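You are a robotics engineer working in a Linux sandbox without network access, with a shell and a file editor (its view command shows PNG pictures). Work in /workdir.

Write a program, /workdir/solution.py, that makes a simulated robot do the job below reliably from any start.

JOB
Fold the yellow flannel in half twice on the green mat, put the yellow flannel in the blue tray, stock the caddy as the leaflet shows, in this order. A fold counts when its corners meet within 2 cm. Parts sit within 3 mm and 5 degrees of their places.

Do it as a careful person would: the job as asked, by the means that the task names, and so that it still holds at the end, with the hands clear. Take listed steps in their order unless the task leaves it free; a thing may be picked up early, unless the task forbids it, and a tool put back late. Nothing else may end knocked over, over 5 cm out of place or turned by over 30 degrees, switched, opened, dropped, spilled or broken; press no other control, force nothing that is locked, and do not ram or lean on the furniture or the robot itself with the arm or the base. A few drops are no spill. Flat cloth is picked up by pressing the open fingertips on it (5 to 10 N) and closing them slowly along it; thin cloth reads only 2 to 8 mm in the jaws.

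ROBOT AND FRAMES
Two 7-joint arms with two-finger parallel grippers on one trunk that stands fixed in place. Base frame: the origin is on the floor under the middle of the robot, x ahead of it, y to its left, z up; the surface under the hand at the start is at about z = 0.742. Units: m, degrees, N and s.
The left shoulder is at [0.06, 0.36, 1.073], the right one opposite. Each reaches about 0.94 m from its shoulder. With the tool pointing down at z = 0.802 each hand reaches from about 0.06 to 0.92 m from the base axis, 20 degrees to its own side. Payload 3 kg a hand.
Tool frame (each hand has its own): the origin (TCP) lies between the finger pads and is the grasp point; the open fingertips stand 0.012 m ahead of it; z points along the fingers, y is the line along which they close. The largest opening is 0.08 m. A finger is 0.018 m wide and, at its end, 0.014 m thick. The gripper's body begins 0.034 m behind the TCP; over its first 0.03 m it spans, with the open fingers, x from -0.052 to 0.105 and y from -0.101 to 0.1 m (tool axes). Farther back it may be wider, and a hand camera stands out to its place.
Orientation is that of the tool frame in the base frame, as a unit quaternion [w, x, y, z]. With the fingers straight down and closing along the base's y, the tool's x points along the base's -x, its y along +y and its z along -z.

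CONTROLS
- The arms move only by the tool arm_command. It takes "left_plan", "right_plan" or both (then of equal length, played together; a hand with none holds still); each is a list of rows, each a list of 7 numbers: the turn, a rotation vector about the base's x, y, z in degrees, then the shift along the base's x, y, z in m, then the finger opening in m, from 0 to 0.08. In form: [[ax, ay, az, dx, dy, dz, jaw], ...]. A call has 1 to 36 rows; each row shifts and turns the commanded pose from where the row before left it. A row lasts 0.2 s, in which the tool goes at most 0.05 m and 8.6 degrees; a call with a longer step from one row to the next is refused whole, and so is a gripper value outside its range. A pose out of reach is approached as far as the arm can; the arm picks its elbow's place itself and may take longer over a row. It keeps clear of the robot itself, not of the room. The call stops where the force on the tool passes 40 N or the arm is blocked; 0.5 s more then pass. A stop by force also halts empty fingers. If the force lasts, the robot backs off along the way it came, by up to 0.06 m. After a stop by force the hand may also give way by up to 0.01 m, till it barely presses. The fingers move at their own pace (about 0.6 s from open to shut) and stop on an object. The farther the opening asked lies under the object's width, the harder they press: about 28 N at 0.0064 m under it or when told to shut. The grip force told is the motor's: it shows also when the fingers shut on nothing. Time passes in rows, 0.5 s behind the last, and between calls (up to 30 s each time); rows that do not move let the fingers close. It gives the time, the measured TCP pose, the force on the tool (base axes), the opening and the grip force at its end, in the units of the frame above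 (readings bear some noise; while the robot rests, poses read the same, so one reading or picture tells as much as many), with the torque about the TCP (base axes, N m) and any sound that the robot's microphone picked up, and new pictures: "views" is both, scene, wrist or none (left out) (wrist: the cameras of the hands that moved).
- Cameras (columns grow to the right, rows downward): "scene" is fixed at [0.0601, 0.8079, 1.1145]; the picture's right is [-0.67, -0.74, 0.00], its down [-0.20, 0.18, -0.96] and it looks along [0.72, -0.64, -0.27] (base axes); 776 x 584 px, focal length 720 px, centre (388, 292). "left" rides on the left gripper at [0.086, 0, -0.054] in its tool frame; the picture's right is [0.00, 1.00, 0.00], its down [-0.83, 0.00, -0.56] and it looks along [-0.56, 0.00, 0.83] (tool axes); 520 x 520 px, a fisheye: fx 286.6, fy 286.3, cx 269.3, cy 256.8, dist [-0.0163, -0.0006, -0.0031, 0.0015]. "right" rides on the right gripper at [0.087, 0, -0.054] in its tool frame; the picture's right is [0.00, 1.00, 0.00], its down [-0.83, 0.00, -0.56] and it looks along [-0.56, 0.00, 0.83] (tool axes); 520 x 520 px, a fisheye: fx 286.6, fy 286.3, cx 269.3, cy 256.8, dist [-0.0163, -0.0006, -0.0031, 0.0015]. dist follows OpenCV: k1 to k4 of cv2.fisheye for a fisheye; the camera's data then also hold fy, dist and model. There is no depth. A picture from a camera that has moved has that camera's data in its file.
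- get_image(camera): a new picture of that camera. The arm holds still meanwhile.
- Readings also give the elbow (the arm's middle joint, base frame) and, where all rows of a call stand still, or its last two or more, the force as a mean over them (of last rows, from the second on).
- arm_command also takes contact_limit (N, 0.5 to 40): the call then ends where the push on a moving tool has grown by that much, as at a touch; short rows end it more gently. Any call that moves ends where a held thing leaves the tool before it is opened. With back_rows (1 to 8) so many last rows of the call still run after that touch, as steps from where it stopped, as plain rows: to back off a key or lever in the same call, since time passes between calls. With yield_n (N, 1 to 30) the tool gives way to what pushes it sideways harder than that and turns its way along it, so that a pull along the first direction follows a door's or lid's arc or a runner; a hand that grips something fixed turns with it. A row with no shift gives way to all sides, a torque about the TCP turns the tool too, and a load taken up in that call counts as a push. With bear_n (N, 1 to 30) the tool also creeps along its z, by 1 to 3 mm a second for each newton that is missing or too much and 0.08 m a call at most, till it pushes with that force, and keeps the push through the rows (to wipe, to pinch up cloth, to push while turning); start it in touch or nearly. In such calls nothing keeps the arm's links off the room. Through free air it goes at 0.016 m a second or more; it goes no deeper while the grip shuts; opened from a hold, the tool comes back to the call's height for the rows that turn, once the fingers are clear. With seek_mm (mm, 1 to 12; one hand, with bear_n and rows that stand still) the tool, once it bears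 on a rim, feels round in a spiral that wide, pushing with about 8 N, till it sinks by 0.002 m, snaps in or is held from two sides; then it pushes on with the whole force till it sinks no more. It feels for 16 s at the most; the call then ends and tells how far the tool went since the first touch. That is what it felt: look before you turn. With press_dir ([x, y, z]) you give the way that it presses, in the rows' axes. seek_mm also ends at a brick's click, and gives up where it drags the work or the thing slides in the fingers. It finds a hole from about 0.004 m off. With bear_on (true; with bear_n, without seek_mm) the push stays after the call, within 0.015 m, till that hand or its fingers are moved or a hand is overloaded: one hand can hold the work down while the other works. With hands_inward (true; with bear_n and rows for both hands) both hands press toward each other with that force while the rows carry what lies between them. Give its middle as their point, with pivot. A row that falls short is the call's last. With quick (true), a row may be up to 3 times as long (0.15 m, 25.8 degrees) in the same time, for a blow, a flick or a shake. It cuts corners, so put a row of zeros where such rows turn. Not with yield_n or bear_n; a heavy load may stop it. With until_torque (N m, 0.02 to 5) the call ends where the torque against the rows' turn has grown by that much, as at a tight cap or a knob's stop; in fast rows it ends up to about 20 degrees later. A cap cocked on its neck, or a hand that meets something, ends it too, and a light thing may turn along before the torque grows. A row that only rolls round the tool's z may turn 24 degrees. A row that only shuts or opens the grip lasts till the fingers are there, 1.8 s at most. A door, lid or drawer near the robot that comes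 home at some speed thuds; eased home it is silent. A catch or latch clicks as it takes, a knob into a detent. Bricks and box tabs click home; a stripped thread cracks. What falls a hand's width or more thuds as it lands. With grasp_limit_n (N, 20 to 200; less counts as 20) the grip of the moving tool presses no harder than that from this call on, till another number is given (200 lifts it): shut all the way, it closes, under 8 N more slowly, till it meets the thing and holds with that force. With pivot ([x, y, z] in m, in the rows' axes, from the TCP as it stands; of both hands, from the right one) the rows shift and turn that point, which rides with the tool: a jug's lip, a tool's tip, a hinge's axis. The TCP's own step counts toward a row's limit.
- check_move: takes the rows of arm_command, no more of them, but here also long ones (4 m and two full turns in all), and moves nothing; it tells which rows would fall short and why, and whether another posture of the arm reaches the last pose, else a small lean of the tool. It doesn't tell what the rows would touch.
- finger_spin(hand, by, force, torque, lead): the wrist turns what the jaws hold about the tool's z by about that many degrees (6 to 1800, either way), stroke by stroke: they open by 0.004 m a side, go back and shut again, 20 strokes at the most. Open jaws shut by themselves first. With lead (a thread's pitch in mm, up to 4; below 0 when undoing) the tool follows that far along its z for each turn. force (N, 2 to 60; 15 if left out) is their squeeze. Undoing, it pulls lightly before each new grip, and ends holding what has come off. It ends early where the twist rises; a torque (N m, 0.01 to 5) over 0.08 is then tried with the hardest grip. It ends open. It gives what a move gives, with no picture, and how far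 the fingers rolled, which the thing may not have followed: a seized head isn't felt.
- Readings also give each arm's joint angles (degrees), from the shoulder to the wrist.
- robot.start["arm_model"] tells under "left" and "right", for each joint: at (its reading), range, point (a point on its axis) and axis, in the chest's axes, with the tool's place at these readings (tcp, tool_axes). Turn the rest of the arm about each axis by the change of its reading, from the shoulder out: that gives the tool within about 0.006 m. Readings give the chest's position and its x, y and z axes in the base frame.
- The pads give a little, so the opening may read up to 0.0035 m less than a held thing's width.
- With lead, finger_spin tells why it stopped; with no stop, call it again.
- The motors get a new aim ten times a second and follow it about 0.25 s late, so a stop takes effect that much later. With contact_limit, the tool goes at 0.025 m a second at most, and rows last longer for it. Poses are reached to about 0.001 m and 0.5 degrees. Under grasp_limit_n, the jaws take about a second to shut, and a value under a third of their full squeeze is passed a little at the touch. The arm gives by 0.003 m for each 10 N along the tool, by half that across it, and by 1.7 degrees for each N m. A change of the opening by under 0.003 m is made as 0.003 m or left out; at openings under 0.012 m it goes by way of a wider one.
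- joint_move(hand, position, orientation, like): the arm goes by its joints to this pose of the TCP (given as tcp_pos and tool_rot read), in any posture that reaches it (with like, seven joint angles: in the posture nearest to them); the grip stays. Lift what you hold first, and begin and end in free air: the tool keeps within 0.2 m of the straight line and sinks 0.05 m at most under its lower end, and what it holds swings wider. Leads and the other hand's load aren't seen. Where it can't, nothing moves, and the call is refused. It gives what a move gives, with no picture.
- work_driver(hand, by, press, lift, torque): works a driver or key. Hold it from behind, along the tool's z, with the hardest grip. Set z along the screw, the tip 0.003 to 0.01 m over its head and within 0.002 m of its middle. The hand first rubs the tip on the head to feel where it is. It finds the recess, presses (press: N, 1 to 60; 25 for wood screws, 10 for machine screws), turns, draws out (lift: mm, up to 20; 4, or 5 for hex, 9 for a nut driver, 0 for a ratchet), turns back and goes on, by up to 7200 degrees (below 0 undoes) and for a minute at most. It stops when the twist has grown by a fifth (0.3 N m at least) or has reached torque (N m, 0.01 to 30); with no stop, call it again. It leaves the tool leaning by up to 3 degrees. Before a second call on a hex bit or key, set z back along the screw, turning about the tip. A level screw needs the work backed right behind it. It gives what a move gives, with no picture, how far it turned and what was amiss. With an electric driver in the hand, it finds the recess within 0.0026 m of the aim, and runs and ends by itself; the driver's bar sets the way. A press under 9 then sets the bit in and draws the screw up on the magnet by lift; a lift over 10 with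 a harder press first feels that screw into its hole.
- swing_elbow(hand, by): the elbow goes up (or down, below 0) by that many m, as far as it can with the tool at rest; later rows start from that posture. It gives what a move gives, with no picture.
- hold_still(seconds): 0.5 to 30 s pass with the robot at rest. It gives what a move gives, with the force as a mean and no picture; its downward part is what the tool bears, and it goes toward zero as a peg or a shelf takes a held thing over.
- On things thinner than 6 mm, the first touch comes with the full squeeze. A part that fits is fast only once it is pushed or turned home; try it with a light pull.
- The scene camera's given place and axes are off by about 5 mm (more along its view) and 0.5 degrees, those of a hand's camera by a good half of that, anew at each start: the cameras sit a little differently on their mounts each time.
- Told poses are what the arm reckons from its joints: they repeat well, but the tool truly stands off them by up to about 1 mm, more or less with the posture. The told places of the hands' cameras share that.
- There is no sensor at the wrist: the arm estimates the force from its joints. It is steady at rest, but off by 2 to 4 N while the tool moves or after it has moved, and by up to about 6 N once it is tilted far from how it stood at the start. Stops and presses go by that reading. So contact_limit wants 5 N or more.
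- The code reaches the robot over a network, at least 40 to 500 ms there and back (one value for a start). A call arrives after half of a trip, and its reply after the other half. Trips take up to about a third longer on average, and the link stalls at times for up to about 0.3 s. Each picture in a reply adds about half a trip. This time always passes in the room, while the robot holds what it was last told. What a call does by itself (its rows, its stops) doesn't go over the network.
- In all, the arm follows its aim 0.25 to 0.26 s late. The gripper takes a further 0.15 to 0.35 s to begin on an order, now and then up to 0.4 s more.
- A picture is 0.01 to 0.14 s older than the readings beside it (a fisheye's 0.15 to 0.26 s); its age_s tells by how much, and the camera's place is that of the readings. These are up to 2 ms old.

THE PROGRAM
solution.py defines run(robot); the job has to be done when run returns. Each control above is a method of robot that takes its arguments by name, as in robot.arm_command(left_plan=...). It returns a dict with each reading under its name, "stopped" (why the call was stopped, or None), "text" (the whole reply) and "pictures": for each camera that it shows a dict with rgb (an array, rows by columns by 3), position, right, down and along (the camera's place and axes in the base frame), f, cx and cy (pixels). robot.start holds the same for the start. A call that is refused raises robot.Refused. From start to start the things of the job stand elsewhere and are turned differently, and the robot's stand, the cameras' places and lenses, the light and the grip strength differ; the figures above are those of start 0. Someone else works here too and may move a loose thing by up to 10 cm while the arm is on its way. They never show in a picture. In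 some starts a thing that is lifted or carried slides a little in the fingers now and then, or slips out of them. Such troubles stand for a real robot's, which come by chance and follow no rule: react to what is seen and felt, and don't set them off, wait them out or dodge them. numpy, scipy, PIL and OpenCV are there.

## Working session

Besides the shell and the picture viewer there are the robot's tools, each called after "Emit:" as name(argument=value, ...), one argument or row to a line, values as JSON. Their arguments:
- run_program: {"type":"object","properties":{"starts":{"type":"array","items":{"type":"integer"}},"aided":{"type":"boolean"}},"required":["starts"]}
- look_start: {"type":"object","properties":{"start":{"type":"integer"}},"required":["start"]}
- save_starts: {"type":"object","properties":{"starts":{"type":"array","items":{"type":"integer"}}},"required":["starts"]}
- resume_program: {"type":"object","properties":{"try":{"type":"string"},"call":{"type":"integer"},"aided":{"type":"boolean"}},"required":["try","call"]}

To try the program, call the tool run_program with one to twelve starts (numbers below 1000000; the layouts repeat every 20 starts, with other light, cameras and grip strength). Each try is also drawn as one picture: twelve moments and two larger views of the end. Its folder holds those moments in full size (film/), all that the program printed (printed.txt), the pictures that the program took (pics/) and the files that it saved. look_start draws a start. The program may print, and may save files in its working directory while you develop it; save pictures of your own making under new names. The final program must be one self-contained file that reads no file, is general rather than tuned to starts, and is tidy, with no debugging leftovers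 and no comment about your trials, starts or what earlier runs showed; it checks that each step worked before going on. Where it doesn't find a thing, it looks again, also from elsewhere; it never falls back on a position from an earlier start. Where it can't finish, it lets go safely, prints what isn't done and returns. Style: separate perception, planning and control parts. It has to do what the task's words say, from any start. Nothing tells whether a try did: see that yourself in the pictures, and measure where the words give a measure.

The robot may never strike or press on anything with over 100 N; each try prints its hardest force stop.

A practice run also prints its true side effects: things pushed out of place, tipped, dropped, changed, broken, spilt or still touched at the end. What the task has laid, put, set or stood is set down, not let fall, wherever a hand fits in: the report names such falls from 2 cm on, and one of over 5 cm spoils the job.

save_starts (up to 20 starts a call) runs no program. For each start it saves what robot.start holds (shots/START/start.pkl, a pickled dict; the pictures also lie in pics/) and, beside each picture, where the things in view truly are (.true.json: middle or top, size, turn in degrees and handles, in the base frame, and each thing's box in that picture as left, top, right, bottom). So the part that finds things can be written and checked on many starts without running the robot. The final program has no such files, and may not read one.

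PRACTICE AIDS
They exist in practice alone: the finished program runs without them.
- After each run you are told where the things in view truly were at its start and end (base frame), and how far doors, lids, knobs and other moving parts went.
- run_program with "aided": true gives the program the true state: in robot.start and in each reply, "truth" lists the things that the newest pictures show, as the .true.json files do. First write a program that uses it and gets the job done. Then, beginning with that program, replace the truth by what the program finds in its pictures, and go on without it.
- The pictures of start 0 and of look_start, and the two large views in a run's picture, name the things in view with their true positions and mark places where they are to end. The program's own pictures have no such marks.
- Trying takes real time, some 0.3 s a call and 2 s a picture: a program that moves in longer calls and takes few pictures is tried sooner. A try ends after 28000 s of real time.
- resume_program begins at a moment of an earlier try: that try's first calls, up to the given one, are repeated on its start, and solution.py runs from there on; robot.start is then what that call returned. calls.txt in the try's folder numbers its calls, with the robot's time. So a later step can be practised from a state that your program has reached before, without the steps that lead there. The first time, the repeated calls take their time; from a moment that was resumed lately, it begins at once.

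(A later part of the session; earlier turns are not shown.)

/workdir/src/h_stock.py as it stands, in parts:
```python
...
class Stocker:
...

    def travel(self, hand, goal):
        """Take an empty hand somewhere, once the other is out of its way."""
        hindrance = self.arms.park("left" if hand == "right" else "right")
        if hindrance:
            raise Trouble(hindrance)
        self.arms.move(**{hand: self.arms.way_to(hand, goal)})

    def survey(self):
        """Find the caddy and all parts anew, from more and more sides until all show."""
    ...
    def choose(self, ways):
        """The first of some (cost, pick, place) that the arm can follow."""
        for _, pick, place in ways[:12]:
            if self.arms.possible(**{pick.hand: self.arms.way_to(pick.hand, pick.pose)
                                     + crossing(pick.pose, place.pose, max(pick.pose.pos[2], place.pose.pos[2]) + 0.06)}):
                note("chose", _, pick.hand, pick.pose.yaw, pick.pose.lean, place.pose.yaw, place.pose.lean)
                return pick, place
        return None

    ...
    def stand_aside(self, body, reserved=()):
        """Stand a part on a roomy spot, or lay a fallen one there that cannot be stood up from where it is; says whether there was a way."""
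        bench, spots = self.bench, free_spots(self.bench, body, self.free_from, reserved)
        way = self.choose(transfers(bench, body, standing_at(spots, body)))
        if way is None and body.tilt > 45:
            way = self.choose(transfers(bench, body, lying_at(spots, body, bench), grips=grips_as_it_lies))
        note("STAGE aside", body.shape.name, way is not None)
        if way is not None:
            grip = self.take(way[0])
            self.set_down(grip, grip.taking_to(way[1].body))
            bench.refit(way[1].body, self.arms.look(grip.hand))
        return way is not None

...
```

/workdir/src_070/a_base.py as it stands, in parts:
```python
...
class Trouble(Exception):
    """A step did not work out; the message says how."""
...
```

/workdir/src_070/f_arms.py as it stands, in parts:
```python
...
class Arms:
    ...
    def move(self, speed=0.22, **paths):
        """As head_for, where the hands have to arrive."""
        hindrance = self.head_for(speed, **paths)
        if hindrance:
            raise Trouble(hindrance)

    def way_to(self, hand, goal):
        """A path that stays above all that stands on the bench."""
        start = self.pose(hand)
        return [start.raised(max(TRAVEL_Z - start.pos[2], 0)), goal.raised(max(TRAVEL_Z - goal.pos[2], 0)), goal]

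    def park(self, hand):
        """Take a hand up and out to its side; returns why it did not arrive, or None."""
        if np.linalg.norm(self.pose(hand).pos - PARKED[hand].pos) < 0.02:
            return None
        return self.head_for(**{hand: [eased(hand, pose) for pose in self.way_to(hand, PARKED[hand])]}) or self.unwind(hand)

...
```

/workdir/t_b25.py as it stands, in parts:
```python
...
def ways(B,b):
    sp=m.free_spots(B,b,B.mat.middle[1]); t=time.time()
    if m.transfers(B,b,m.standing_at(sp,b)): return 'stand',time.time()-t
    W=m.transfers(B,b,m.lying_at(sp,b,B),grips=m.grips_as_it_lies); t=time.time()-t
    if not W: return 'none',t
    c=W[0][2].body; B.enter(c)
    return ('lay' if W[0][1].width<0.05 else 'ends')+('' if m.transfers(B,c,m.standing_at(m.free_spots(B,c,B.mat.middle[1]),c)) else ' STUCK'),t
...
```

```bash
cd /workdir; cat src/g_fold.py
```

```text
# ======================================================================================
# Control: the flannel
# ======================================================================================

class Folder:
    """Opens the flannel out, folds it and lays it in the tray.

    Cloth that is let down on the mat tucks its corners under. So whatever is laid first hangs
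    before the bench and is then drawn over the bench's edge. Places are given as ahead of
    the mat's near edge, aside of the lane along which the flannel is laid, and height.
    """

    PASSES, ROUNDS = 40, 10     # how often in all it tries to lay the flannel open, and to fold it
    HEAP_ENDS = ([-0.3, -1], [-0.3, -1], [-1, -0.1], None)     # where it takes a heap that stays a heap, in turn
    TRAILING_END, OPEN_CORNER = [0, 1], [-1, 1]
    HANG = -0.065               # ahead of the mat, where hanging halves are clear of the bench

    def __init__(self, arms, mat):
        self.arms, self.mat = arms, mat
        self.near = mat.middle[0] - mat.size[0] / 2
        shoulder_x, shoulder_y, _ = SHOULDER["left"]
        self.lane = max(mat.middle[1] - 0.035, shoulder_y - 0.135 - np.sqrt(0.85 ** 2 - (self.near + 0.235 - shoulder_x) ** 2))
        self.far = min(0.265, shoulder_x - self.near + np.sqrt(0.85 ** 2 - (shoulder_y - 0.135 - self.lane) ** 2))
        self.misses, self.passes_left = 0, self.PASSES
        self.tray = None

    def spot(self, ahead, aside, height):
        return np.array([self.near + ahead, self.lane + aside, MAT_Z + height])

    def hover(self, hand, ahead, aside, height, yaw=0.0):
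        return reaching(hand, self.spot(ahead, aside, height), yaw)

    def see(self, hand):
        return Flannel(self.arms.look(hand), self.mat.middle)

    def withdraw(self, hand):
        """The path that takes a hand up from the bench and out to its side."""
        pose = self.arms.pose(hand)
        return [pose.raised(max(MAT_Z + 0.14 - pose.pos[2], 0)), self.hover(hand, -0.03, 0.36 if hand == "left" else -0.36, 0.26)]

    def survey(self, ahead=0.11, aside=0.0, height=0.26):
        """Take both empty hands away and look at the flannel from above, or from farther round if it does not show."""
        arms = self.arms
        arms.jaw.update(dict.fromkeys(HANDS, JAW_MAX))
        arms.move(left=self.withdraw("left"), right=[self.withdraw("right")[0], self.hover("right", ahead, aside, height)])
        for hand in HANDS if height > 0.25 else ():
            arms.unwind(hand)
        for other in (-0.25, 0.1):
            try:
                return self.see("right")
            except Trouble:
                arms.move(right=self.hover("right", 0.08, other, 0.34))
        return self.see("right")

    # ---- pinching

    def holds(self, hand):
        return self.arms.jaw[hand] <= SOFT_JAW and self.arms.width(hand) > CLOTH_WIDTH and self.arms.squeeze(hand) > 1

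    def pinches(self, flannel):
        """The planner for pinches that need not be exact; their opening changes after each miss."""
        return Pinches(flannel, self.tray, self.near - 0.02, PINCH_JAW + 0.006 * (self.misses % 3))

    def touch_down(self, poses, jaw, force, thick=0.003):
        """Set the open fingertips on the cloth; returns the torques that the hands felt just before."""
        self.arms.jaw.update(dict.fromkeys(poses, jaw))
        self.arms.move(**{hand: [pose.raised(0.07), pose.raised(thick + 0.01), pose.raised(thick)] for hand, pose in poses.items()})
        unloaded = {hand: self.arms.torque(hand) for hand in poses}
        self.arms.press(poses, force, 6)
        return unloaded

    def level(self, hand, yaw, unloaded):
        """Roll a hand that presses on uneven cloth until both fingertips bear a share of the load."""
        arms, axis = self.arms, at(heading(yaw), 0)
        jaw = arms.jaw[hand]
        for _ in range(3):
            share = (arms.torque(hand) - unloaded) @ axis / (PINCH_FORCE * (jaw / 2 + 0.007))
            if abs(share) < 0.7:
                return
            arms.play({hand: [[*0.55 * np.sign(share) * axis, 0, 0, 0, jaw]] * 2 + [[0] * 6 + [jaw]] * 3},
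                      bear_n=PINCH_FORCE, press_dir=DOWN)

    def closing_rows(self, hand, yaw, shut=0.0):
        """Rows that shut the fingers slowly; the hand stirs a little, as a row at rest would wait for them."""
        gap = max(self.arms.width(hand), 0.0)
        return [[0, 0, 0, *((-1) ** k * 0.0012 * heading(yaw)), 0, width]
                for k, width in enumerate([*np.linspace(gap, min(gap, 0.011), 7)[1:], shut, shut])]

    def pinch(self, poses, jaw=PINCH_JAW, thick=0.003, uneven=False, shut=0.0):
        """Press the open fingertips on the cloth, close them slowly and ease off; says whether all hands hold it."""
        arms = self.arms
        unloaded = self.touch_down(poses, jaw, PINCH_FORCE, thick)
        for hand in poses if uneven else ():
            self.level(hand, poses[hand].yaw, unloaded[hand])
        for _ in range(3):
            rows = {hand: self.closing_rows(hand, pose.yaw, shut) for hand, pose in poses.items()}
            if not arms.play(rows, bear_n=PINCH_FORCE, press_dir=DOWN):
                break
            arms.jaw.update({hand: max(arms.width(hand), 0.0) for hand in poses})
            arms.press(poses, PINCH_FORCE, 4)
        arms.play({hand: [[0, 0, 0, 0, 0, 0.001, shut]] * 4 + [[0, 0, 0, 0, 0, 0.003, shut]] * 3 for hand in poses})
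        held = all(self.holds(hand) for hand in poses)
        self.misses += not held
        note("pinch", held) if not held else None
        return held

    def let_go(self, *hands):
        self.arms.grip(**dict.fromkeys(hands, 0.05))
        self.arms.move(speed=0.15, **{hand: self.arms.pose(hand).raised(0.06) for hand in hands})

    def take(self, hand, lookout, choose, thick=0.003):
        """Look from lookout and make the first possible one of the pinches that choose(planner) lists."""
        arms = self.arms
        other = arms.pose("left" if hand == "right" else "right")
        for _ in range(4):
            arms.jaw[hand] = JAW_MAX
            arms.move(**{hand: lookout})
            planner = self.pinches(self.see(hand))
            choices = ({hand: [pose.raised(0.07), pose]} for pose in choose(planner) if pose is not None and hands_clear(pose, other))
            if self.pinch({hand: arms.first_possible(choices)[hand][-1]}, planner.jaw, thick, uneven=True):
                return
            self.let_go(hand)
        raise Trouble(f"the {hand} hand gets no hold of the flannel")

    # ---- carrying

    def span(self):
        return float(np.linalg.norm(self.arms.pose("left").pos - self.arms.pose("right").pos))

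    def carry(self, stations, span, yaws=INWARD_YAW, speed=0.15):
        """Move both hands, span apart, through (ahead, aside, height) stations."""
        self.arms.move(speed=speed, **{hand: [self.hover(hand, ahead, aside + way * span / 2, height, yaws[hand])
                                              for ahead, aside, height in stations]
                                       for hand, way in (("left", 1), ("right", -1))})
        if not all(self.holds(hand) for hand in HANDS):
            raise Trouble("the flannel slipped out of a hand")

    def hang_and_lay(self, span, first=0.0, last=0.0, yaws=INWARD_YAW):
        """Let the flannel hang from both hands and draw it out flat on the mat, from one aside to another."""
        self.carry([(0.05, first, 0.2), (-0.05, first, 0.3)], span, yaws, 0.2)
        self.carry([(-0.05, first, 0.21), (0.1, (first + last) / 2, 0.19),
                    (self.far - 0.015, last, 0.115 + (0.265 - self.far) / 2), (self.far, last, 0.055)], span, yaws)

    def put_down(self):
        """Let go of whatever the hands still hold, low over the mat."""
        arms = self.arms
        holding = [hand for hand in HANDS if self.holds(hand)]
        for hand in HANDS:
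            if hand not in holding:
                arms.grip(**{hand: 0.05})
                arms.head_for(**{hand: self.withdraw(hand)})
        if not holding:
            return
        middle = np.mean([arms.pose(hand).pos for hand in holding], axis=0)
        if middle[2] > MAT_Z + 0.075 or middle[0] < self.near:
            shift = (self.spot(0.22, 0.0, 0.0) - middle)[:2]
            arms.head_for(speed=0.15, **{hand: [
                reaching(hand, at(arms.pose(hand).pos[:2] + share * shift, MAT_Z + height), arms.pose(hand).yaw)
                for share, height in ((0.3, 0.26), (0.7, 0.2), (1, 0.06))] for hand in holding})
        arms.grip(**dict.fromkeys(holding, 0.05))

    # ---- opening out

    def trail(self, stations):
        """Let the flannel hang from the right hand and draw it along the mat, through (aside, height) stations."""
        yaw = bearing("right", self.spot(0.13, 0, 0))
        path = [self.hover("right", 0.13, aside, height, yaw) for aside, height in stations]
        self.arms.move(right=path[0])
        self.arms.move(speed=0.17, right=path[1:])

    def lay_from_heap(self, flannel, end):
        """Find two neighbouring corners of a heap, as the lowest points of the hanging cloth, and lay it out by them."""
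        arms, shift = self.arms, max(0.0, -0.075 - self.lane)
        self.take("right", reaching("right", at(flannel.middle - (0.06, 0), MAT_Z + 0.24)), lambda plan: plan.on_heap(end), 0.01)
        arms.move(right=eased("right", arms.pose("right").raised(0.1 if self.mat.outside_by(flannel.middle) < 0 else 0.35)))
        self.trail([(min(0.11 + shift, 0.17), 0.47), (shift - 0.07, 0.29), (shift - 0.25, 0.13), (shift - 0.3, 0.12)])
        try:
            self.take("left", self.hover("left", 0.17, 0.05 + shift, 0.22), thick=0.005, choose=lambda plan: [
                plan.outermost("left", [0, 1], yaws_about(-30, 30)), plan.outermost("left", [0, 1], [-75, -90])])
        except Trouble:     # held near its middle, the flannel is too short for two hands: take it by its trailing end instead
            if end == self.TRAILING_END or not self.holds("right"):
                raise
            note("short")
            arms.move(left=self.withdraw("left"), right=[eased("right", arms.pose("right").raised(by)) for by in (0.1, 0.33)])
            self.trail([(0.08, 0.45), (0.11, 0.3), (-0.02, 0.16), (-0.14, 0.05)])
            self.let_go("right")
            return self.lay_from_heap(self.survey(), self.TRAILING_END)
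        span = self.span()
        note("diagonal", span)
        self.hang_and_lay(span, 0.08 - span / 2, 0.14 - span / 2, dict(left=-85.0, right=0.0))
        self.let_go("right")
        self.take("right", self.hover("right", 0.07, -0.07, 0.22), Pinches.at_trailing_corner)
        note("side", self.span())
        self.hang_and_lay(np.clip(self.span() - 0.015, 0.2, 0.26))
        self.let_go(*HANDS)

    def lay_again(self, flannel):
        """Take the two near corners of a roughly open flannel and lay it out anew by them."""
        planner, poses, clean = self.pinches(flannel), {}, True
        for hand, way in (("left", 0.8), ("right", -0.8)):
            poses[hand] = planner.at_corner(hand, [-1, way])
            if poses[hand] is None:
                poses[hand], clean = required(planner.outermost(hand, [-1, way], yaws_about(INWARD_YAW[hand], 30))), False
        if poses["left"].pos[1] - poses["right"].pos[1] < 0.14 or not hands_clear(*poses.values()):
            return self.lay_from_heap(flannel, self.HEAP_ENDS[0])
        if not self.pinch(poses, planner.jaw, uneven=not clean):
            raise Trouble("a pinch came up empty")
        note("pair", clean, self.span())
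        self.hang_and_lay(min(self.span() + 0.02, FLANNEL_SIDE - 2 * SIDE_INSET - 0.01 if clean else 0.25))
        self.let_go(*HANDS)

    def open_out(self):
        """Lay the flannel out until it lies open; returns it with its square."""
        as_heap = as_sheet = 0      # passes in a row that found it so
        while True:
            flannel = self.survey()
            sheet, share = flannel.spread_sheet(), flannel.area / FLANNEL_SIDE ** 2
            note("open", share)
            if sheet is not None:
                return flannel, sheet
            if not self.passes_left:
                raise Trouble("the flannel does not come open")
            self.passes_left -= 1
            as_heap = as_heap + 1 if share < 0.36 else 0
            as_sheet = as_sheet + 1 if (share > 0.54 or flannel.is_folded(1, slack=0.015)) and as_sheet < 4 else 0
            try:
                if as_sheet:
                    self.lay_again(flannel)
                elif flannel.is_folded(2, slack=0.015):
                    self.lay_from_heap(flannel, self.OPEN_CORNER)
                else:
                    self.lay_from_heap(flannel, self.HEAP_ENDS[max(as_heap - 1, 0) % len(self.HEAP_ENDS)])
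            except Trouble as trouble:
                note("trouble", trouble)
                self.put_down()

    # ---- folding

    def lay_folded(self, span, aside, last_height):
        """Draw the halves that hang before the bench on to the mat; the opened fingers stroke the crease flat."""
        arms = self.arms
        self.carry([(self.HANG, aside, 0.19)], span)
        arms.wait(1.0)
        self.carry([(self.HANG, aside, 0.115), (0.07, aside, 0.09), (0.155, aside, last_height + 0.008), (0.17, aside, last_height)],
                   span, speed=0.12)
        arms.grip(**dict.fromkeys(HANDS, 0.02))
        arms.head_for(speed=0.1, **{hand: [eased(hand, arms.pose(hand).shifted(step)) for step in ([0.035, 0, 0], [0.04, 0, 0.05])]
                                    for hand in HANDS})

    def fold_first(self, flannel, sheet):
        """Lift the sheet by its middle line, so that both halves hang together, and lay them down."""
        if not self.pinch(crease_pinches(flannel, sheet)):
            raise Trouble("a pinch came up empty")
        span = self.span() - 0.002
        self.carry([(0.14, 0, 0.1), (0.05, 0, 0.19)], span)
        self.lay_folded(span, 0.0, 0.02)
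        note("STAGE first")
        flannel = self.survey(0.1, 0, 0.2)
        if not flannel.is_folded(1):
            raise Trouble("the first fold's corners do not meet")
        return flannel

    def see_ledge(self, hand, edge, yaw, inset):
        """Look closely from outside at an edge of the folded flannel, with yaw pointing inward.
        Returns where the edge lies and how far the top layer lies back from it."""
        inward, turn = heading(yaw), max(yaw, bearing(hand, edge) - 110)
        self.arms.move(**{hand: required(pinch_pose(hand, edge + inset * inward, turn, 2)).raised(0.04)})
        flannel = self.see(hand)
        edge = edge - flannel.reach(edge, -inward, 0.025) * inward
        return edge, flannel.ledge(edge, inward)

    def bare_lower_layer(self, edge, yaw):
        """Push the strip's upper layer back until a narrow ledge of the lower one shows; returns its edge."""
        arms, inward = self.arms, heading(yaw)
        arms.jaw["left"] = PINCH_JAW
        for attempt in range(5):
            edge, ledge = self.see_ledge("left", edge, yaw, 0.022)
            if ledge > 0.0065:
                return edge
            push = 0.008 + 0.001 * attempt if ledge > 0.0045 else 0.011     # the cloth springs back by some 4 mm
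            self.touch_down({"left": required(pinch_pose("left", edge + (0.012 + ledge) * inward, yaw, 2))}, PINCH_JAW, 5)
            arms.play({"left": [[0, 0, 0, *(push / 4 * inward), 0, PINCH_JAW]] * 4}, bear_n=5, press_dir=DOWN)
            arms.move(speed=0.1, left=arms.pose("left").raised(0.012))
            note("push", push)
        raise Trouble("the strip's lower layer does not show")

    def take_open_edge(self, edge, yaw):
        """Pinch both layers at a place on the strip's open edge with the left hand.

        A pinch takes only the layer that the fingertips touch. So the fingers lean, and just their rims
        bear on the lower layer, which lifts the upper one in. The hand then leans out of the right arm's way.
        """
        arms = self.arms
        for inset in (0.0045, 0.006, 0.007):
            edge = self.bare_lower_layer(edge, yaw)
            if self.pinch({"left": required(pinch_pose("left", edge + inset * heading(yaw), yaw, 1, 24))}, shut=SOFT_JAW):
                arms.move(speed=0.1, left=arms.pose("left").raised(0.005))
                if mat_shows(arms.look("left"), edge + 0.005 * heading(yaw)) and arms.width("left") > 0.0028:
                    return arms.move(left=replace(arms.pose("left"), lean=np.array([32.0, -10.0])))
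                break
            arms.grip(left=PINCH_JAW)
        raise Trouble("the left hand gets no hold of the strip's lower layer")

    def fold_second(self, flannel):
        """Lift the strip by its middle line, turn it side-on and lay its halves down together."""
        arms, strip = self.arms, flannel.box()
        ahead = heading(strip.yaw)
        edge = strip.middle - flannel.reach(strip.middle, -ahead) * ahead
        crease = strip.middle + (flannel.reach(strip.middle, ahead) - 0.009) * ahead
        arms.move(right=Pose(at(crease - [0.06, 0.24], MAT_Z + 0.17), 180), left=Pose(at(edge + [0, 0.2], MAT_Z + 0.17)))
        self.take_open_edge(edge, strip.yaw)
        for inset in (0, 0.003, -0.002):
            if self.pinch({"right": required(pinch_pose("right", crease - inset * ahead, strip.yaw + 180, 2))}, thick=0.004):
                break
            self.let_go("right")
        else:
            raise Trouble("the right hand gets no hold of the strip's crease")
        span, aside = self.span() + 0.002, self.mat.middle[1] + 0.025 - self.lane
        start, goal = (arms.pose("left").pos + arms.pose("right").pos)[:2] / 2, self.spot(-0.04, aside, 0)[:2]
        arms.move(speed=0.14, **arms.first_possible(quarter_turn(start, goal, span, leans) for leans in (
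            (28, -4), (25, -6), (32, 0), (30, -10), (22, -12), (35, -6))))
        self.lay_folded(span, aside, 0.029)
        note("STAGE second")
        flannel = self.survey(0.08, aside, 0.16)
        arms.move(right=self.withdraw("right"))
        if not (flannel.is_folded(2) and self.layers_meet("left", flannel, 0.017)):
            raise Trouble("the second fold's corners do not meet")
        return flannel

    def layers_meet(self, hand, flannel, within):
        """Whether the top layer comes near enough to the folded flannel's open side, which the silhouette does not tell."""
        arms, square = self.arms, flannel.box()
        edge = square.place(0.04 - square.size[0] / 2, square.size[1] / 2)
        arms.jaw[hand] = PINCH_JAW
        arms.move(**{hand: reaching(hand, at(edge, MAT_Z + 0.14), -90)})
        note("STAGE side")
        _, ledge = self.see_ledge(hand, edge, square.yaw - 90, 0.04)
        arms.move(**{hand: self.withdraw(hand)})
        return ledge < within

    # ---- into the tray

    def squeeze_corner(self, tip, outward):
        """Take the folded flannel's closed corner, where all layers join, between the right hand's fingers."""
        arms = self.arms
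        pose = required(pinch_pose("right", tip - 0.017 * outward, angle_of(outward), 0))
        self.touch_down({"right": pose}, 0.064, 5)
        arms.play({"right": [[0, 0, 0, 0, 0, 0.0005, 0.064]] * 2})
        for _ in range(3):
            if not arms.play({"right": self.closing_rows("right", pose.yaw) + [[0] * 7]}):
                break
        arms.move(speed=0.05, right=arms.pose("right").raised(0.008))

    def see_tray(self):
        """Find where the tray stands now."""
        self.arms.jaw["right"] = JAW_MAX
        for ahead, aside, height in ((-0.02, -0.31, 0.2), (-0.08, -0.3, 0.33), (-0.1, -0.4, 0.33)):
            self.arms.move(right=[self.withdraw("right")[0], reaching("right", at(self.mat.place(ahead, aside), MAT_Z + height))])
            self.tray = find_tray(self.arms.look("right"))
            if self.tray is not None:
                return
        raise Trouble("the tray is not in view")

    def see_folded(self, place):
        """Look at the folded flannel from above a place."""
        self.arms.move(right=reaching("right", at(place - (0.03, 0), MAT_Z + 0.16)))
        flannel = self.see("right")
        if not flannel.is_folded(2, slack=0.008):
            raise Trouble("the flannel has come open")
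        return flannel

    def lay_in_tray(self, flannel):
        """Draw the folded flannel into the tray, closed corner first."""
        arms, leading = self.arms, -45.0
        self.see_tray()
        flannel = self.see_folded(flannel.middle)
        for _ in range(3):
            leading += wrap(flannel.box().yaw + 45 - leading, 90)
            tip = flannel.farthest(heading(leading))
            self.squeeze_corner(tip, heading(leading))
            if self.holds("right"):
                arms.head_for(speed=0.1, right=way_into_tray(self.tray, tip))
                leading = -65.0
            middle = arms.pose("right").pos[:2] - 0.1 * heading(leading)
            arms.grip(right=0.03)
            arms.move(right=arms.pose("right").raised(0.06))
            note("STAGE tray")
            self.see_tray()
            flannel = self.see_folded(middle)
            if flannel.lies_in(self.tray):
                if self.layers_meet("right", flannel, 0.02):
                    return
                break
        raise Trouble("the flannel does not lie folded in the tray")

    def fold_and_stow(self):
        """The flannel's whole job; whatever goes wrong, it starts again from laying the flannel out."""
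        self.see_tray()
        for left_over in reversed(range(self.ROUNDS)):
            try:
                return self.lay_in_tray(self.fold_second(self.fold_first(*self.open_out())))
            except Trouble as trouble:
                note("redo", trouble)
                self.put_down()
                if not (left_over and self.passes_left):
                    raise
```

```bash
cd /workdir; cat src/d_cloth.py; sed -n 215,438p src/b_see.py
```

```text
# ======================================================================================
# Planning: grips on the flannel
# ======================================================================================

PINCH_JAW, PINCH_FORCE = 0.039, 9.0
CLOTH_WIDTH = 0.0008        # shut jaws that read more than this hold cloth
EDGE_INSET, SIDE_INSET = 0.011, 0.02    # where the outer fingertip stands from a corner's two edges
SOFT_JAW = 0.002            # asking for this opening holds two layers so lightly that they can even out
INWARD_YAW = {"left": -90.0, "right": 90.0}     # fingers closing along x, cameras on the outside


def pinch_pose(hand, spot, yaw, layers=1, least_tilt=0):
    """The pose with both fingertips on the cloth at spot, tipped about their line if reach asks for it, or None."""
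    way = heading(yaw) * (1 if least_tilt or abs(wrap(yaw - bearing(hand, spot))) < 90 else -1)
    for tilt in range(least_tilt, 29, 2):
        sin, cos = np.sin(np.radians(tilt)), np.cos(np.radians(tilt))
        ahead = TIP_AHEAD * sin - (FINGER_HALF_WIDTH - 0.003) * cos * min(tilt / 6, 1)
        height = TIP_AHEAD * cos + (FINGER_HALF_WIDTH - 0.003) * sin
        pose = Pose(at(spot - ahead * way, MAT_Z + 0.002 * layers + height), yaw, tilt * way)
        if stretch(hand, pose) < EASY_STRETCH + 0.004:
            break
    return pose if stretch(hand, pose) < FULL_STRETCH else None


def required(pose):
    if pose is None:
        raise Trouble("the flannel is out of reach")
    return pose


def yaws_about(yaw, spread=45):
    return [yaw + turn for turn in sorted(range(-spread, spread + 1, 15), key=abs)]


def hands_clear(pose, other):
    """Whether a hand can come down to pose beside the other one."""
    palm = Body(PALM, other.pos, other.axes)
    return all(Body(PALM, pose.pos + height * UP, pose.axes).gap_to(palm) > 0.012 for height in (0, 0.035, 0.07))


@dataclass(frozen=True, eq=False)
class Pinches:
    """Plans pinches with this jaw on a flannel that lies anyhow, clear of the tray's rim and the bench's edge."""
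    flannel: Flannel
    tray: Rectangle
    bench_edge: float
    jaw: float

    def fingertips(self, spots, yaw):
        return np.array([spots + share * (self.jaw / 2 + 0.004) * left_of(heading(yaw)) for share in (-1, 0, 1)])

    def room(self, spots, yaw):
        """How far the fingers could shift before they met the tray's rim or left the bench."""
        tips = self.fingertips(spots, yaw)
        return np.minimum(np.abs(self.tray.outside_by(tips)) - 0.028, tips[..., 0] - self.bench_edge - 0.008).min(0)

    def nearest(self, hand, target, yaws, least_tilt=0):
        """The pinch nearest to target that has both fingertips on the cloth, or None; earlier yaws are preferred."""
        offsets = 0.002 * np.moveaxis(np.mgrid[-45:46, -45:46], 0, -1).reshape(-1, 2)
        spots, best = target + offsets, (np.inf, None)
        for rank, yaw in enumerate(yaws):
            on_cloth = self.flannel.inside_by(self.fingertips(spots, yaw)).min(0)
            cost = np.linalg.norm(offsets, axis=1) + 10 * np.maximum(0.008 - on_cloth, 0) + 0.001 * rank
            cost[self.room(spots, yaw) < 0] = np.inf
            pose = pinch_pose(hand, spots[np.argmin(cost)], yaw, 1, least_tilt)
            if pose is not None and cost.min() < best[0]:
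                best = cost.min(), pose
        return best[1]

    def outermost(self, hand, direction, yaws, least_tilt=0):
        return self.nearest(hand, self.flannel.farthest(unit(direction)), yaws, least_tilt)

    def at_corner(self, hand, direction):
        """The pinch that raises a ridge along an edge of the clean corner that stands out this way, or None."""
        corner = self.flannel.outer_corner(direction)
        if corner is None:
            return None
        along, inward = (corner.ahead, corner.back) if hand == "left" else (corner.back, corner.ahead)
        turn = wrap(angle_of(along) - INWARD_YAW[hand])
        spot, yaw = corner.tip + SIDE_INSET * along + (EDGE_INSET + self.jaw / 2) * inward, INWARD_YAW[hand] + turn
        return pinch_pose(hand, spot, yaw) if abs(turn) < 70 and self.room(spot, yaw) > 0 else None

    def on_heap(self, direction):
        """Right-hand pinches at a heap's end in a direction, or with none in its middle; the later one is easier to reach."""
        first = (self.nearest("right", self.flannel.middle, yaws_about(15)) if direction is None
                 else self.outermost("right", direction, yaws_about(15)))
        return [first, self.outermost("right", [-1, 0], yaws_about(0))]

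    def at_trailing_corner(self):
        """Right-hand pinches at the corner nearest to the robot; the later ones lean away from the left arm."""
        way = [-1, -0.1]
        return [self.at_corner("right", way), self.outermost("right", way, yaws_about(45, 30)),
                self.outermost("right", way, [60, 75], 14), self.outermost("right", way, [75, 90], 24)]


def crease_pinches(flannel, sheet):
    """Pinches at both ends of the open sheet's middle line."""
    pinches = {}
    for hand, way in (("left", 1), ("right", -1)):
        outward = way * heading(sheet.yaw + 90)
        spot = sheet.middle + (flannel.reach(sheet.middle, outward) - 0.013) * outward
        pinches[hand] = required(pinch_pose(hand, spot, INWARD_YAW[hand] + sheet.yaw))
    return pinches


def abreast(centre, line, span, yaws, leans):
    """Poses for both hands, span apart along a level line from left to right, leaning alike as far as reach asks."""
    places = {hand: centre + at(way * span / 2 * line, 0) for hand, way in (("left", -1), ("right", 1))}
    tight = max(HANDS, key=lambda hand: stretch(hand, Pose(places[hand], yaws[hand], leans[hand])))
    away = heading(bearing(tight, places[tight]))
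    for tilt in range(0, 41, 2):
        poses = {hand: Pose(places[hand], yaws[hand], leans[hand] + tilt * away) for hand in HANDS}
        if all(stretch(hand, pose) < EASY_STRETCH + 0.004 for hand, pose in poses.items()):
            break
    return poses


def quarter_turn(start, goal, span, leans):
    """Paths that lift hands standing one behind the other, leaning apart, and bring them side by side."""
    steps = []
    for share, height, turn in ((0, 0.06, 8), (0.15, 0.125, 30), (0.5, 0.19, 62), (1, 0.19, 90)):
        line = heading(-turn)
        own = {hand: lean * min(1, (90 - turn) / 60) * line for hand, lean in zip(HANDS, leans)}
        steps.append(abreast(at(start + share * (goal - start), MAT_Z + height), line, span,
                             dict(left=-turn, right=180 - turn), own))
    return {hand: [step[hand] for step in steps] for hand in HANDS}


def way_into_tray(tray, corner):
    """The right hand's path from the folded flannel's closed corner: a run-up, so that this corner leads
    and no edge meets the rim flat on, then over the rim and round into the tray's far corner."""
    stations = [(-0.025, 0.17, 0.025, -90), (-0.02, 0.135, 0.052, -90), (-0.01, 0.05, 0.052, -90), (0.0, -0.01, 0.05, -85),
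                (0.032, -0.06, 0.045, -65), (0.059, -0.075, 0.035, -50), (0.054, -0.07, 0.022, -50)]
    start = tray.local(corner)[1]
    if start > 0.24:
        stations.insert(0, (-0.025, start - 0.06, 0.02, -75))
    stations = [station for station in stations[:-2] if station[1] < start - 0.02] + stations[-2:]
    return [reaching("right", at(tray.place(along, across), MAT_Z + height), tray.yaw + yaw)
            for along, across, height, yaw in stations]


    patch = largest(opened(plan.colour("green"), 5))
    if patch.sum() * plan.step ** 2 < 0.06:
        return None
    mat = Rectangle.around(plan.places(np.argwhere(patch)))
    return mat if np.all(mat.size > 0.36) and np.all(mat.size < 0.48) else None


def mat_shows(view, place):
    """Whether the mat, in light or shade, is what the view shows at a place."""
    _, red, _ = colour_ratios(Plan(view, place - 0.003, place + 0.003, MAT_Z).image)
    note("mat shows", np.median(red))
    return np.median(red) < -0.05


MAT_SIZE = np.array([0.41, 0.42])
MOUNT_SPREAD = np.array([0.25, 0.25, 0.25, 0.0022, 0.0022, 0.004])      # how far off a hand's camera may sit
POSE_SPREAD = np.array([0.07, 0.07, 0.07, 0.0006, 0.0006, 0.0006])      # and the hand from its told pose
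TRAY_SIDE, TRAY_TOP = 0.225, BENCH_Z + 0.03
SIDES = np.array([[1.0, 0.0], [0.0, 1.0], [-1.0, 0.0], [0.0, -1.0]])    # a rectangle's outward normals


def find_tray(view):
    """The blue tray's rim, or None unless the view shows about all of it."""
    plan = Plan(view, (0.35, -0.95), (1.2, 0.4), TRAY_TOP, 0.002)
    patch = largest(closed(opened(plan.colour("blue"), 2), 5))
    if patch.sum() * plan.step ** 2 < 0.008:
        return None
    tray = Rectangle.around(plan.places(np.argwhere(patch)))
    return tray if np.all(np.abs(tray.size - TRAY_SIDE) < 0.05) else None


def mat_edges(view, mat):
    """For each side of the mat that shows: its normal, the pixels on it, and its height."""
    found, across = [], np.linspace(-0.012, 0.012, 49)
    for normal in SIDES:
        along = np.arange(-0.17, 0.17, 0.006)
        edge = normal * mat.size / 2 + along[:, None] * left_of(normal)
        z = BENCH_Z if mat.local(view.position[:2]) @ normal > mat.size @ np.abs(normal) / 2 else MAT_Z
        flat = mat.middle + (edge[:, None] + across[:, None] * normal) @ turn2d(mat.yaw).T
        points = np.dstack([flat, np.full(flat.shape[:2], z)])
        colours = view.sample(points)
        green = colours[..., 1] - colours[..., 0]
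        inner, outer = green[:, :10].mean(1, keepdims=True), green[:, -10:].mean(1, keepdims=True)
        share = (green - outer) / np.maximum(inner - outer, 1)
        crossing = across[10] + (share[:, 10:-10].sum(1) - 0.5) * (across[1] - across[0])
        _, red, blue = colour_ratios(colours[:, -10:].mean(1))
        good = (view.shows(view.project(points)).all(1) & COLOURS["green"](*colour_ratios(colours[:, :10].mean(1)))
                & (np.abs(red) < 0.14) & (np.abs(blue) < 0.2) & (share[:, :10].std(1) < 0.1) & (share[:, -10:].std(1) < 0.1)
                & (np.abs(share - 0.5).max(1) < 0.8) & (np.linalg.norm(points[:, 24] - view.position, axis=1) < 0.55))
        if good.sum() >= 8:
            on_edge = points[:, 24] + crossing[:, None] * at(turn2d(mat.yaw) @ normal, 0)
            found.append((normal, view.project(on_edge[good]), z))
    return found


def calibrate(views, mat):
    """How each hand's camera sits on its mount, and where the mat truly lies, from views (hand -> list) of it."""
    shots = [(hand, view) for hand in views for view in views[hand]]

    def unpack(values):
        offsets = values[3:].reshape(-1, 6)
        mounts = dict(zip(views, offsets[:len(views)] * MOUNT_SPREAD))
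        fitted = [view.remounted(mounts[hand] + own * POSE_SPREAD) for (hand, view), own in zip(shots, offsets[len(views):])]
        return mounts, fitted, Rectangle(mat.middle + values[:2] / 1000, MAT_SIZE, mat.yaw + values[2] / 10)

    def misfit(values):
        _, fitted, guess = unpack(values)
        errors = [values[3:]]
        for view, edges in zip(fitted, measured):
            for normal, pixels, z in edges:
                places = view.on_plane(pixels, z)
                off = guess.local(places[:, :2]) @ normal - guess.size @ np.abs(normal) / 2
                errors.append(softened(off / (0.0025 * np.linalg.norm(places - view.position, axis=1))))
        return np.concatenate(errors)

    values = np.zeros(3 + 6 * (len(views) + len(shots)))
    for _ in range(3):
        _, fitted, guess = unpack(values)
        measured = [mat_edges(view, guess) for view in fitted]
        values = optimize.least_squares(misfit, values, method="lm", max_nfev=5 * len(values)).x
    mounts, _, mat = unpack(values)
    return mounts, mat


# ======================================================================================
# Perception: the flannel
# ======================================================================================

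FLANNEL_SIDE = 0.317     # of its silhouette
FLANNEL_Z = MAT_Z + 0.002


@dataclass(frozen=True, eq=False)
class Corner:
    """A corner of an outline, with the directions of its two edges and how far they run straight."""
    tip: np.ndarray
    ahead: np.ndarray       # anticlockwise along the outline
    back: np.ndarray
    run_ahead: float
    run_back: float

    @property
    def angle(self):
        return float(np.degrees(np.arccos(np.clip(self.ahead @ self.back, -1, 1))))

    @property
    def inward(self):
        return unit(self.ahead + self.back)

    @property
    def square(self):
        return abs(self.angle - 90) < 14 and min(self.run_ahead, self.run_back) > 0.035


class Flannel:
    """The flannel's silhouette on the bench, as one view shows it."""

    def __init__(self, view, middle, z=FLANNEL_Z):
        self.view = view
        self.plan = plan = Plan(view, middle - (0.32, 0.52), middle + (0.32, 0.36), z)
        core = largest(closed(opened(plan.colour("yellow"), 2), 9))
        self.mask = ndimage.binary_fill_holes(largest(opened(plan.colour("warm") & grown(core, 6), 1)))
        self.area = self.mask.sum() * plan.step ** 2
        if self.area < 0.001:
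            raise Trouble("the flannel is not in view")
        self.outline = plan.outline(self.mask)
        self.middle = plan.places(np.argwhere(self.mask).mean(0))
        self.depth = (ndimage.distance_transform_edt(self.mask) - ndimage.distance_transform_edt(~self.mask)) * plan.step

    def inside_by(self, places):
        return self.plan.sample(self.depth + 1, places) - 1

    def farthest(self, direction):
        return self.outline[np.argmax(self.outline @ direction)]

    def corners(self):
        """The outline's sharp convex corners."""
        line, reach = self.outline, 18
        ahead, back = np.roll(line, -reach, 0) - line, np.roll(line, reach, 0) - line
        inner = np.degrees(np.arctan2(ahead[:, 0] * back[:, 1] - ahead[:, 1] * back[:, 0], (ahead * back).sum(1))) % 360
        peaks = np.flatnonzero((inner == ndimage.minimum_filter1d(inner, 2 * reach + 1, mode="wrap")) & (inner < 135))
        return [self._corner_at(index) for index in peaks]

    def _corner_at(self, index):
        edges = []
        for way in (1, -1):
            points = self.outline[(index + way * np.arange(4, 300)) % len(self.outline)]
            start = points[:28].mean(0)
            direction = unit(points[18:28].mean(0) - points[:10].mean(0))
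            off = np.abs((points - start) @ left_of(direction)) > 0.002 + 0.1 * np.abs((points - start) @ direction)
            edges.append((start, direction, 0.004 + 0.001 * (np.argmax(off) if off.any() else len(off))))
        (p, u, run_u), (q, v, run_v) = edges
        tip = self.outline[index]
        if abs(u @ left_of(v)) > 0.5:
            meeting = p + u * ((q - p) @ left_of(v)) / (u @ left_of(v))
            tip = meeting if np.linalg.norm(meeting - tip) < 0.006 else tip
        return Corner(tip, u, v, run_u, run_v)

    def outer_corner(self, direction):
        """The square corner that stands out farthest in this direction, or None."""
        direction = unit(direction)
        found = [c for c in self.corners() if c.square and c.inward @ direction < -0.5
                 and (self.farthest(direction) - c.tip) @ direction < 0.025]
        return max(found, key=lambda c: c.tip @ direction, default=None)

    def reach(self, start, direction, half_width=0.008):
        """How far the silhouette extends from start in a direction, within a narrow band."""
        offsets = self.outline - start
        band = np.abs(offsets @ left_of(direction)) < half_width
        return float((offsets[band] @ direction).max()) if band.any() else 0.0

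    def ledge(self, place, inward, least=0.003):
        """How far an upper layer's edge lies behind the outline about a place, or 0 if none shows beyond least.
        Seen from outside, such an edge is a fine, wavy line."""
        depths, along = np.arange(0, 0.036, 0.0003), left_of(inward)
        starts = [place + aside * along for aside in np.arange(-0.03, 0.03, 0.001)]
        rim = np.array([start - self.reach(start, -inward, 0.002) * inward for start in starts])
        places = rim[:, None] + depths[:, None] * inward
        light = np.log(self.view.sample(np.dstack([places, np.full(places.shape[:2], FLANNEL_Z)]))[..., :2].sum(-1))
        slopes = ndimage.uniform_filter1d(np.abs(ndimage.gaussian_filter(light, (1.0, 1.5), order=(0, 1))), 3, axis=1)
        clearness = np.minimum(slopes / np.median(slopes[:, 10:]), 6) * (depths >= least)
        score, summed = np.zeros((2, len(depths)))
        for row in clearness:
            steps = np.array([np.roll(score, step) - abs(step) for step in range(-2, 3)])
            score, summed = steps.max(0) + row, summed[(np.arange(len(depths)) + 2 - steps.argmax(0)) % len(depths)] + depths
        note("ledge", least, round(1000 * summed[np.argmax(score)] / len(rim), 1), round(score.max() / len(rim), 1))
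        return summed[np.argmax(score)] / len(rim) if score.max() / len(rim) > 3.5 else 0.0

    def spread_sheet(self):
        """The flannel's square if it lies open from its near edge to well past its middle, else None."""
        left, right = self.outer_corner([-1, 1]), self.outer_corner([-1, -1])
        if left is None or right is None:
            return None
        side, across = np.linalg.norm(left.tip - right.tip), unit(left.tip - right.tip)
        sheet = Rectangle((left.tip + right.tip) / 2 - FLANNEL_SIDE / 2 * left_of(across), np.array([FLANNEL_SIDE, side]),
                          angle_of(across) - 90)
        depths, asides = np.arange(0.0, 0.205, 0.01) - FLANNEL_SIDE / 2, np.linspace(-side / 2, side / 2, 25)
        rim = ([sheet.place(depth, way * side / 2) for depth in depths for way in (-1, 1)]
               + [sheet.place(depths[0], aside) for aside in asides])
        gaps = self.inside_by(np.array(rim))
        note("sheet", side, sheet.yaw, gaps.min(), gaps.max(), left.tip, right.tip)
        if abs(side - FLANNEL_SIDE) < 0.012 and abs(sheet.yaw) < 15 and gaps.min() > -0.011 and gaps.max() < 0.008:
            return sheet
        return None

    def box(self):
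        return Rectangle.around(self.outline)

    def is_folded(self, times, slack=0.0):
        """Whether the silhouette is the full rectangle of a flannel folded once or twice, with no layer standing out."""
        box = self.box()
        sides = np.array([FLANNEL_SIDE / 2, FLANNEL_SIDE / times])
        over = np.sort(box.size) - sides
        note("box", box.size, box.yaw, self.area / sides.prod(), self.area / box.size.prod())
        return bool(np.all(over > -0.008 - slack) and over.max() < 0.0095 + 0.0055 * times + slack
                    and self.area > (0.95 - 4 * slack) * sides.prod() and self.area > (0.872 + 0.025 * times - 6 * slack) * box.size.prod())

    def lies_in(self, tray):
        """Whether all of the flannel shows within the tray's rim."""
        pixels = self.view.project(np.column_stack([self.outline, np.full(len(self.outline), FLANNEL_Z)]))
        note("inside", tray.outside_by(self.view.on_plane(pixels, TRAY_TOP)[:, :2]).max())
        return tray.outside_by(self.view.on_plane(pixels, TRAY_TOP)[:, :2]).max() < 0
```

```bash
cd /workdir; python3 - <<'E'
p='src/h_stock.py'; s=open(p).read()
old=s[s.index('    def travel(self'):s.index('    def survey(self')]
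new='''    def make_way(self, hand):
        """Take the other hand out of this one's way."""
        hindrance = self.arms.park("left" if hand == "right" else "right")
        if hindrance:
            raise Trouble(hindrance)

    def travel(self, hand, goal):
        self.make_way(hand)
        self.arms.move(**{hand: self.arms.way_to(hand, goal)})

'''
s=s.replace(old,new)
s=s.replace('''        for _, pick, place in ways[:12]:
            if self.arms.possible''','''        for _, pick, place in ways[:12]:
            self.make_way(pick.hand)
            if self.arms.possible''')
s=s.replace('''"""Stand a part on a roomy spot, or lay a fallen one there that cannot be stood up from where it is; says whether there was a way."""''','''"""Stand a part on a roomy spot; a fallen one that cannot be stood up where it lies is laid there. Says whether there was a way."""''')
open(p,'w').write(s)
E
cat judge.py; cat v/068.txt v/070.txt | cut -d'|' -f1,2; python3 judge.py v/068.txt; python3 judge.py v/070.txt
```

```text
"""start: corners | tray x y | caddy x y z yaw | bottle, large, small, bar, bar, bar (x y z [yaw])"""
import sys,numpy as np,ast
for l in open(sys.argv[1]):
    s,C,tray,cad,parts=[ast.literal_eval(x.strip()) for x in l.split('|')]
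    C=np.array(C); gap=np.linalg.norm(C[:,None]-C,axis=2).max(); a=np.radians(cad[3]); R=np.array([[np.cos(a),-np.sin(a)],[np.sin(a),np.cos(a)]])
    loc=np.array([[*((np.array(p[:2])-cad[:2])@R),p[2]-cad[2]] for p in parts])
    ref=np.array([[-0.07,0.022,0.039],[0,0.022,0.027],[0.07,0.022,0.029],[0,-0.036,0.023],[0.066,-0.036,0.023],[-0.066,-0.036,0.023]])
    print(s,f'gap {gap*1000:.1f} mm; corners inside the rim by {1000*(0.1125-np.abs(C[:,:2]-tray).max()):.0f}, highest {C[:,2].max():.3f}; parts off',np.round(1000*np.linalg.norm(loc-ref,axis=1),1).tolist(),'bars turned',[round((p[3]-cad[3]+90)%180-90) for p in parts[3:]])
200|[[0.685,-0.264,0.746],[0.684,-0.263,0.753],[0.693,-0.263,0.752],[0.69,-0.266,0.745]]
201|[[0.69,-0.316,0.745],[0.687,-0.32,0.751],[0.684,-0.32,0.75],[0.683,-0.319,0.748]]
202|[[0.689,-0.359,0.745],[0.683,-0.365,0.749],[0.68,-0.364,0.748],[0.683,-0.363,0.746]]
203|[[0.698,-0.453,0.757],[0.693,-0.456,0.753],[0.697,-0.458,0.755],[0.701,-0.455,0.746]]
204|[[0.681,-0.323,0.748],[0.685,-0.321,0.747],[0.688,-0.324,0.763],[0.682,-0.316,0.75]]
205|[[0.686,-0.365,0.746],[0.688,-0.362,0.745],[0.684,-0.365,0.752],[0.682,-0.364,0.75]]
206|[[0.694,-0.152,0.77],[0.695,-0.158,0.767],[0.702,-0.153,0.761],[0.69,-0.153,0.757]]
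207|[[0.742,-0.355,0.758],[0.748,-0.354,0.748],[0.747,-0.355,0.75],[0.741,-0.355,0.748]]
208|[[0.697,-0.308,0.745],[0.689,-0.313,0.753],[0.689,-0.311,0.752],[0.689,-0.311,0.75]]
209|[[0.693,-0.353,0.757],[0.688,-0.355,0.757],[0.694,-0.356,0.758],[0.697,-0.359,0.751]]
210|[[0.69,-0.354,0.754],[0.692,-0.354,0.751],[0.689,-0.359,0.757],[0.684,-0.358,0.753]]
211|[[0.703,-0.254,0.755],[0.692,-0.265,0.755],[0.691,-0.261,0.754],[0.694,-0.254,0.756]]
212|[[0.693,-0.158,0.746],[0.688,-0.16,0.749],[0.692,-0.161,0.751],[0.698,-0.159,0.745]]
213|[[0.692,-0.209,0.745],[0.688,-0.216,0.75],[0.684,-0.214,0.748],[0.685,-0.21,0.746]]
214|[[0.684,-0.365,0.745],[0.681,-0.367,0.752],[0.677,-0.366,0.749],[0.676,-0.368,0.747]]
215|[[0.683,-0.309,0.754],[0.692,-0.304,0.753],[0.687,-0.304,0.753],[0.688,-0.324,0.752]]
216|[[0.683,-0.366,0.745],[0.676,-0.374,0.751],[0.676,-0.367,0.747],[0.676,-0.369,0.746]]
217|[[0.74,-0.268,0.746],[0.729,-0.27,0.745],[0.732,-0.27,0.751],[0.735,-0.271,0.752]]
218|[[0.681,-0.211,0.747],[0.687,-0.217,0.747],[0.689,-0.209,0.745],[0.686,-0.212,0.752]]
219|[[0.693,-0.261,0.746],[0.686,-0.259,0.748],[0.69,-0.261,0.751],[0.699,-0.261,0.745]]
223|[[0.686,-0.464,0.751],[0.692,-0.46,0.745],[0.684,-0.46,0.747],[0.68,-0.464,0.749]]
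227|[[0.744,-0.353,0.756],[0.728,-0.36,0.749],[0.729,-0.362,0.756],[0.737,-0.361,0.753]]
229|[[0.684,-0.369,0.745],[0.679,-0.381,0.754],[0.676,-0.372,0.75],[0.676,-0.371,0.747]]
231|[[0.693,-0.255,0.745],[0.687,-0.263,0.75],[0.685,-0.263,0.749],[0.687,-0.256,0.747]]
200 gap 10.4 mm; corners inside the rim by 16, highest 0.753; parts off [1.4, 1.4, 2.2, 1.4, 1.4, 1.0] bars turned [0, 1, 0]
201 gap 8.8 mm; corners inside the rim by 19, highest 0.751; parts off [0.6, 0.5, 1.0, 1.3, 0.8, 0.8] bars turned [0, 0, 0]
202 gap 10.7 mm; corners inside the rim by 11, highest 0.749; parts off [0.7, 0.2, 1.7, 1.0, 1.4, 0.5] bars turned [0, 0, 1]
203 gap 11.6 mm; corners inside the rim by 5, highest 0.757; parts off [0.8, 0.6, 0.7, 0.8, 0.7, 0.8] bars turned [0, 0, 0]
204 gap 16.6 mm; corners inside the rim by 19, highest 0.763; parts off [1.0, 0.7, 0.9, 1.3, 0.5, 1.3] bars turned [0, 0, 0]
205 gap 8.6 mm; corners inside the rim by 14, highest 0.752; parts off [1.9, 1.6, 1.7, 1.2, 1.4, 1.3] bars turned [0, 1, 0]
206 gap 13.6 mm; corners inside the rim by 4, highest 0.770; parts off [1.3, 1.3, 0.6, 0.7, 1.0, 1.4] bars turned [0, 0, 0]
207 gap 11.7 mm; corners inside the rim by 6, highest 0.758; parts off [0.3, 0.4, 1.2, 0.1, 0.9, 1.2] bars turned [0, 0, 0]
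208 gap 12.4 mm; corners inside the rim by 11, highest 0.753; parts off [1.1, 1.2, 1.3, 1.4, 1.1, 0.8] bars turned [-1, -1, -1]
209 gap 11.5 mm; corners inside the rim by 5, highest 0.758; parts off [0.3, 0.4, 0.7, 1.1, 0.8, 0.9] bars turned [0, -1, 0]
210 gap 9.2 mm; corners inside the rim by 6, highest 0.757; parts off [0.4, 0.8, 1.6, 1.3, 0.4, 0.5] bars turned [-1, 0, 0]
211 gap 15.6 mm; corners inside the rim by 7, highest 0.756; parts off [2.0, 0.6, 1.4, 1.3, 1.4, 2.2] bars turned [0, 0, 0]
212 gap 10.8 mm; corners inside the rim by 10, highest 0.751; parts off [0.8, 0.8, 1.4, 1.0, 0.3, 0.7] bars turned [0, -1, -3]
213 gap 9.9 mm; corners inside the rim by 11, highest 0.750; parts off [1.3, 0.4, 1.7, 0.9, 1.0, 0.6] bars turned [0, 0, 0]
214 gap 8.8 mm; corners inside the rim by 17, highest 0.752; parts off [1.4, 1.4, 0.4, 1.6, 1.2, 1.0] bars turned [0, 0, 0]
215 gap 20.4 mm; corners inside the rim by 7, highest 0.754; parts off [1.1, 0.8, 0.7, 1.7, 1.7, 2.5] bars turned [0, 0, 0]
216 gap 12.2 mm; corners inside the rim by 18, highest 0.751; parts off [1.8, 0.8, 0.6, 0.7, 1.3, 0.7] bars turned [0, 0, 0]
217 gap 11.2 mm; corners inside the rim by 21, highest 0.752; parts off [1.4, 0.0, 0.0, 1.0, 0.0, 1.0] bars turned [0, 1, 0]
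218 gap 8.5 mm; corners inside the rim by 11, highest 0.752; parts off [1.0, 0.2, 1.1, 1.3, 1.1, 0.3] bars turned [-1, 0, -1]
219 gap 13.5 mm; corners inside the rim by 12, highest 0.751; parts off [0.5, 0.5, 0.9, 1.2, 0.9, 0.4] bars turned [0, -3, -1]
223 gap 13.3 mm; corners inside the rim by 12, highest 0.751; parts off [134.8, 0.8, 1.1, 211.0, 328.2, 236.9] bars turned [-15, -15, -55]
227 gap 18.8 mm; corners inside the rim by 5, highest 0.756; parts off [0.9, 1.1, 0.3, 1.1, 0.9, 1.2] bars turned [0, 0, -1]
229 gap 15.8 mm; corners inside the rim by 21, highest 0.754; parts off [1.4, 1.5, 1.2, 1.0, 0.2, 0.9] bars turned [0, 3, 0]
231 gap 12.0 mm; corners inside the rim by 8, highest 0.750; parts off [1.5, 0.7, 0.4, 1.1, 1.1, 2.2] bars turned [1, 3, 0]
```

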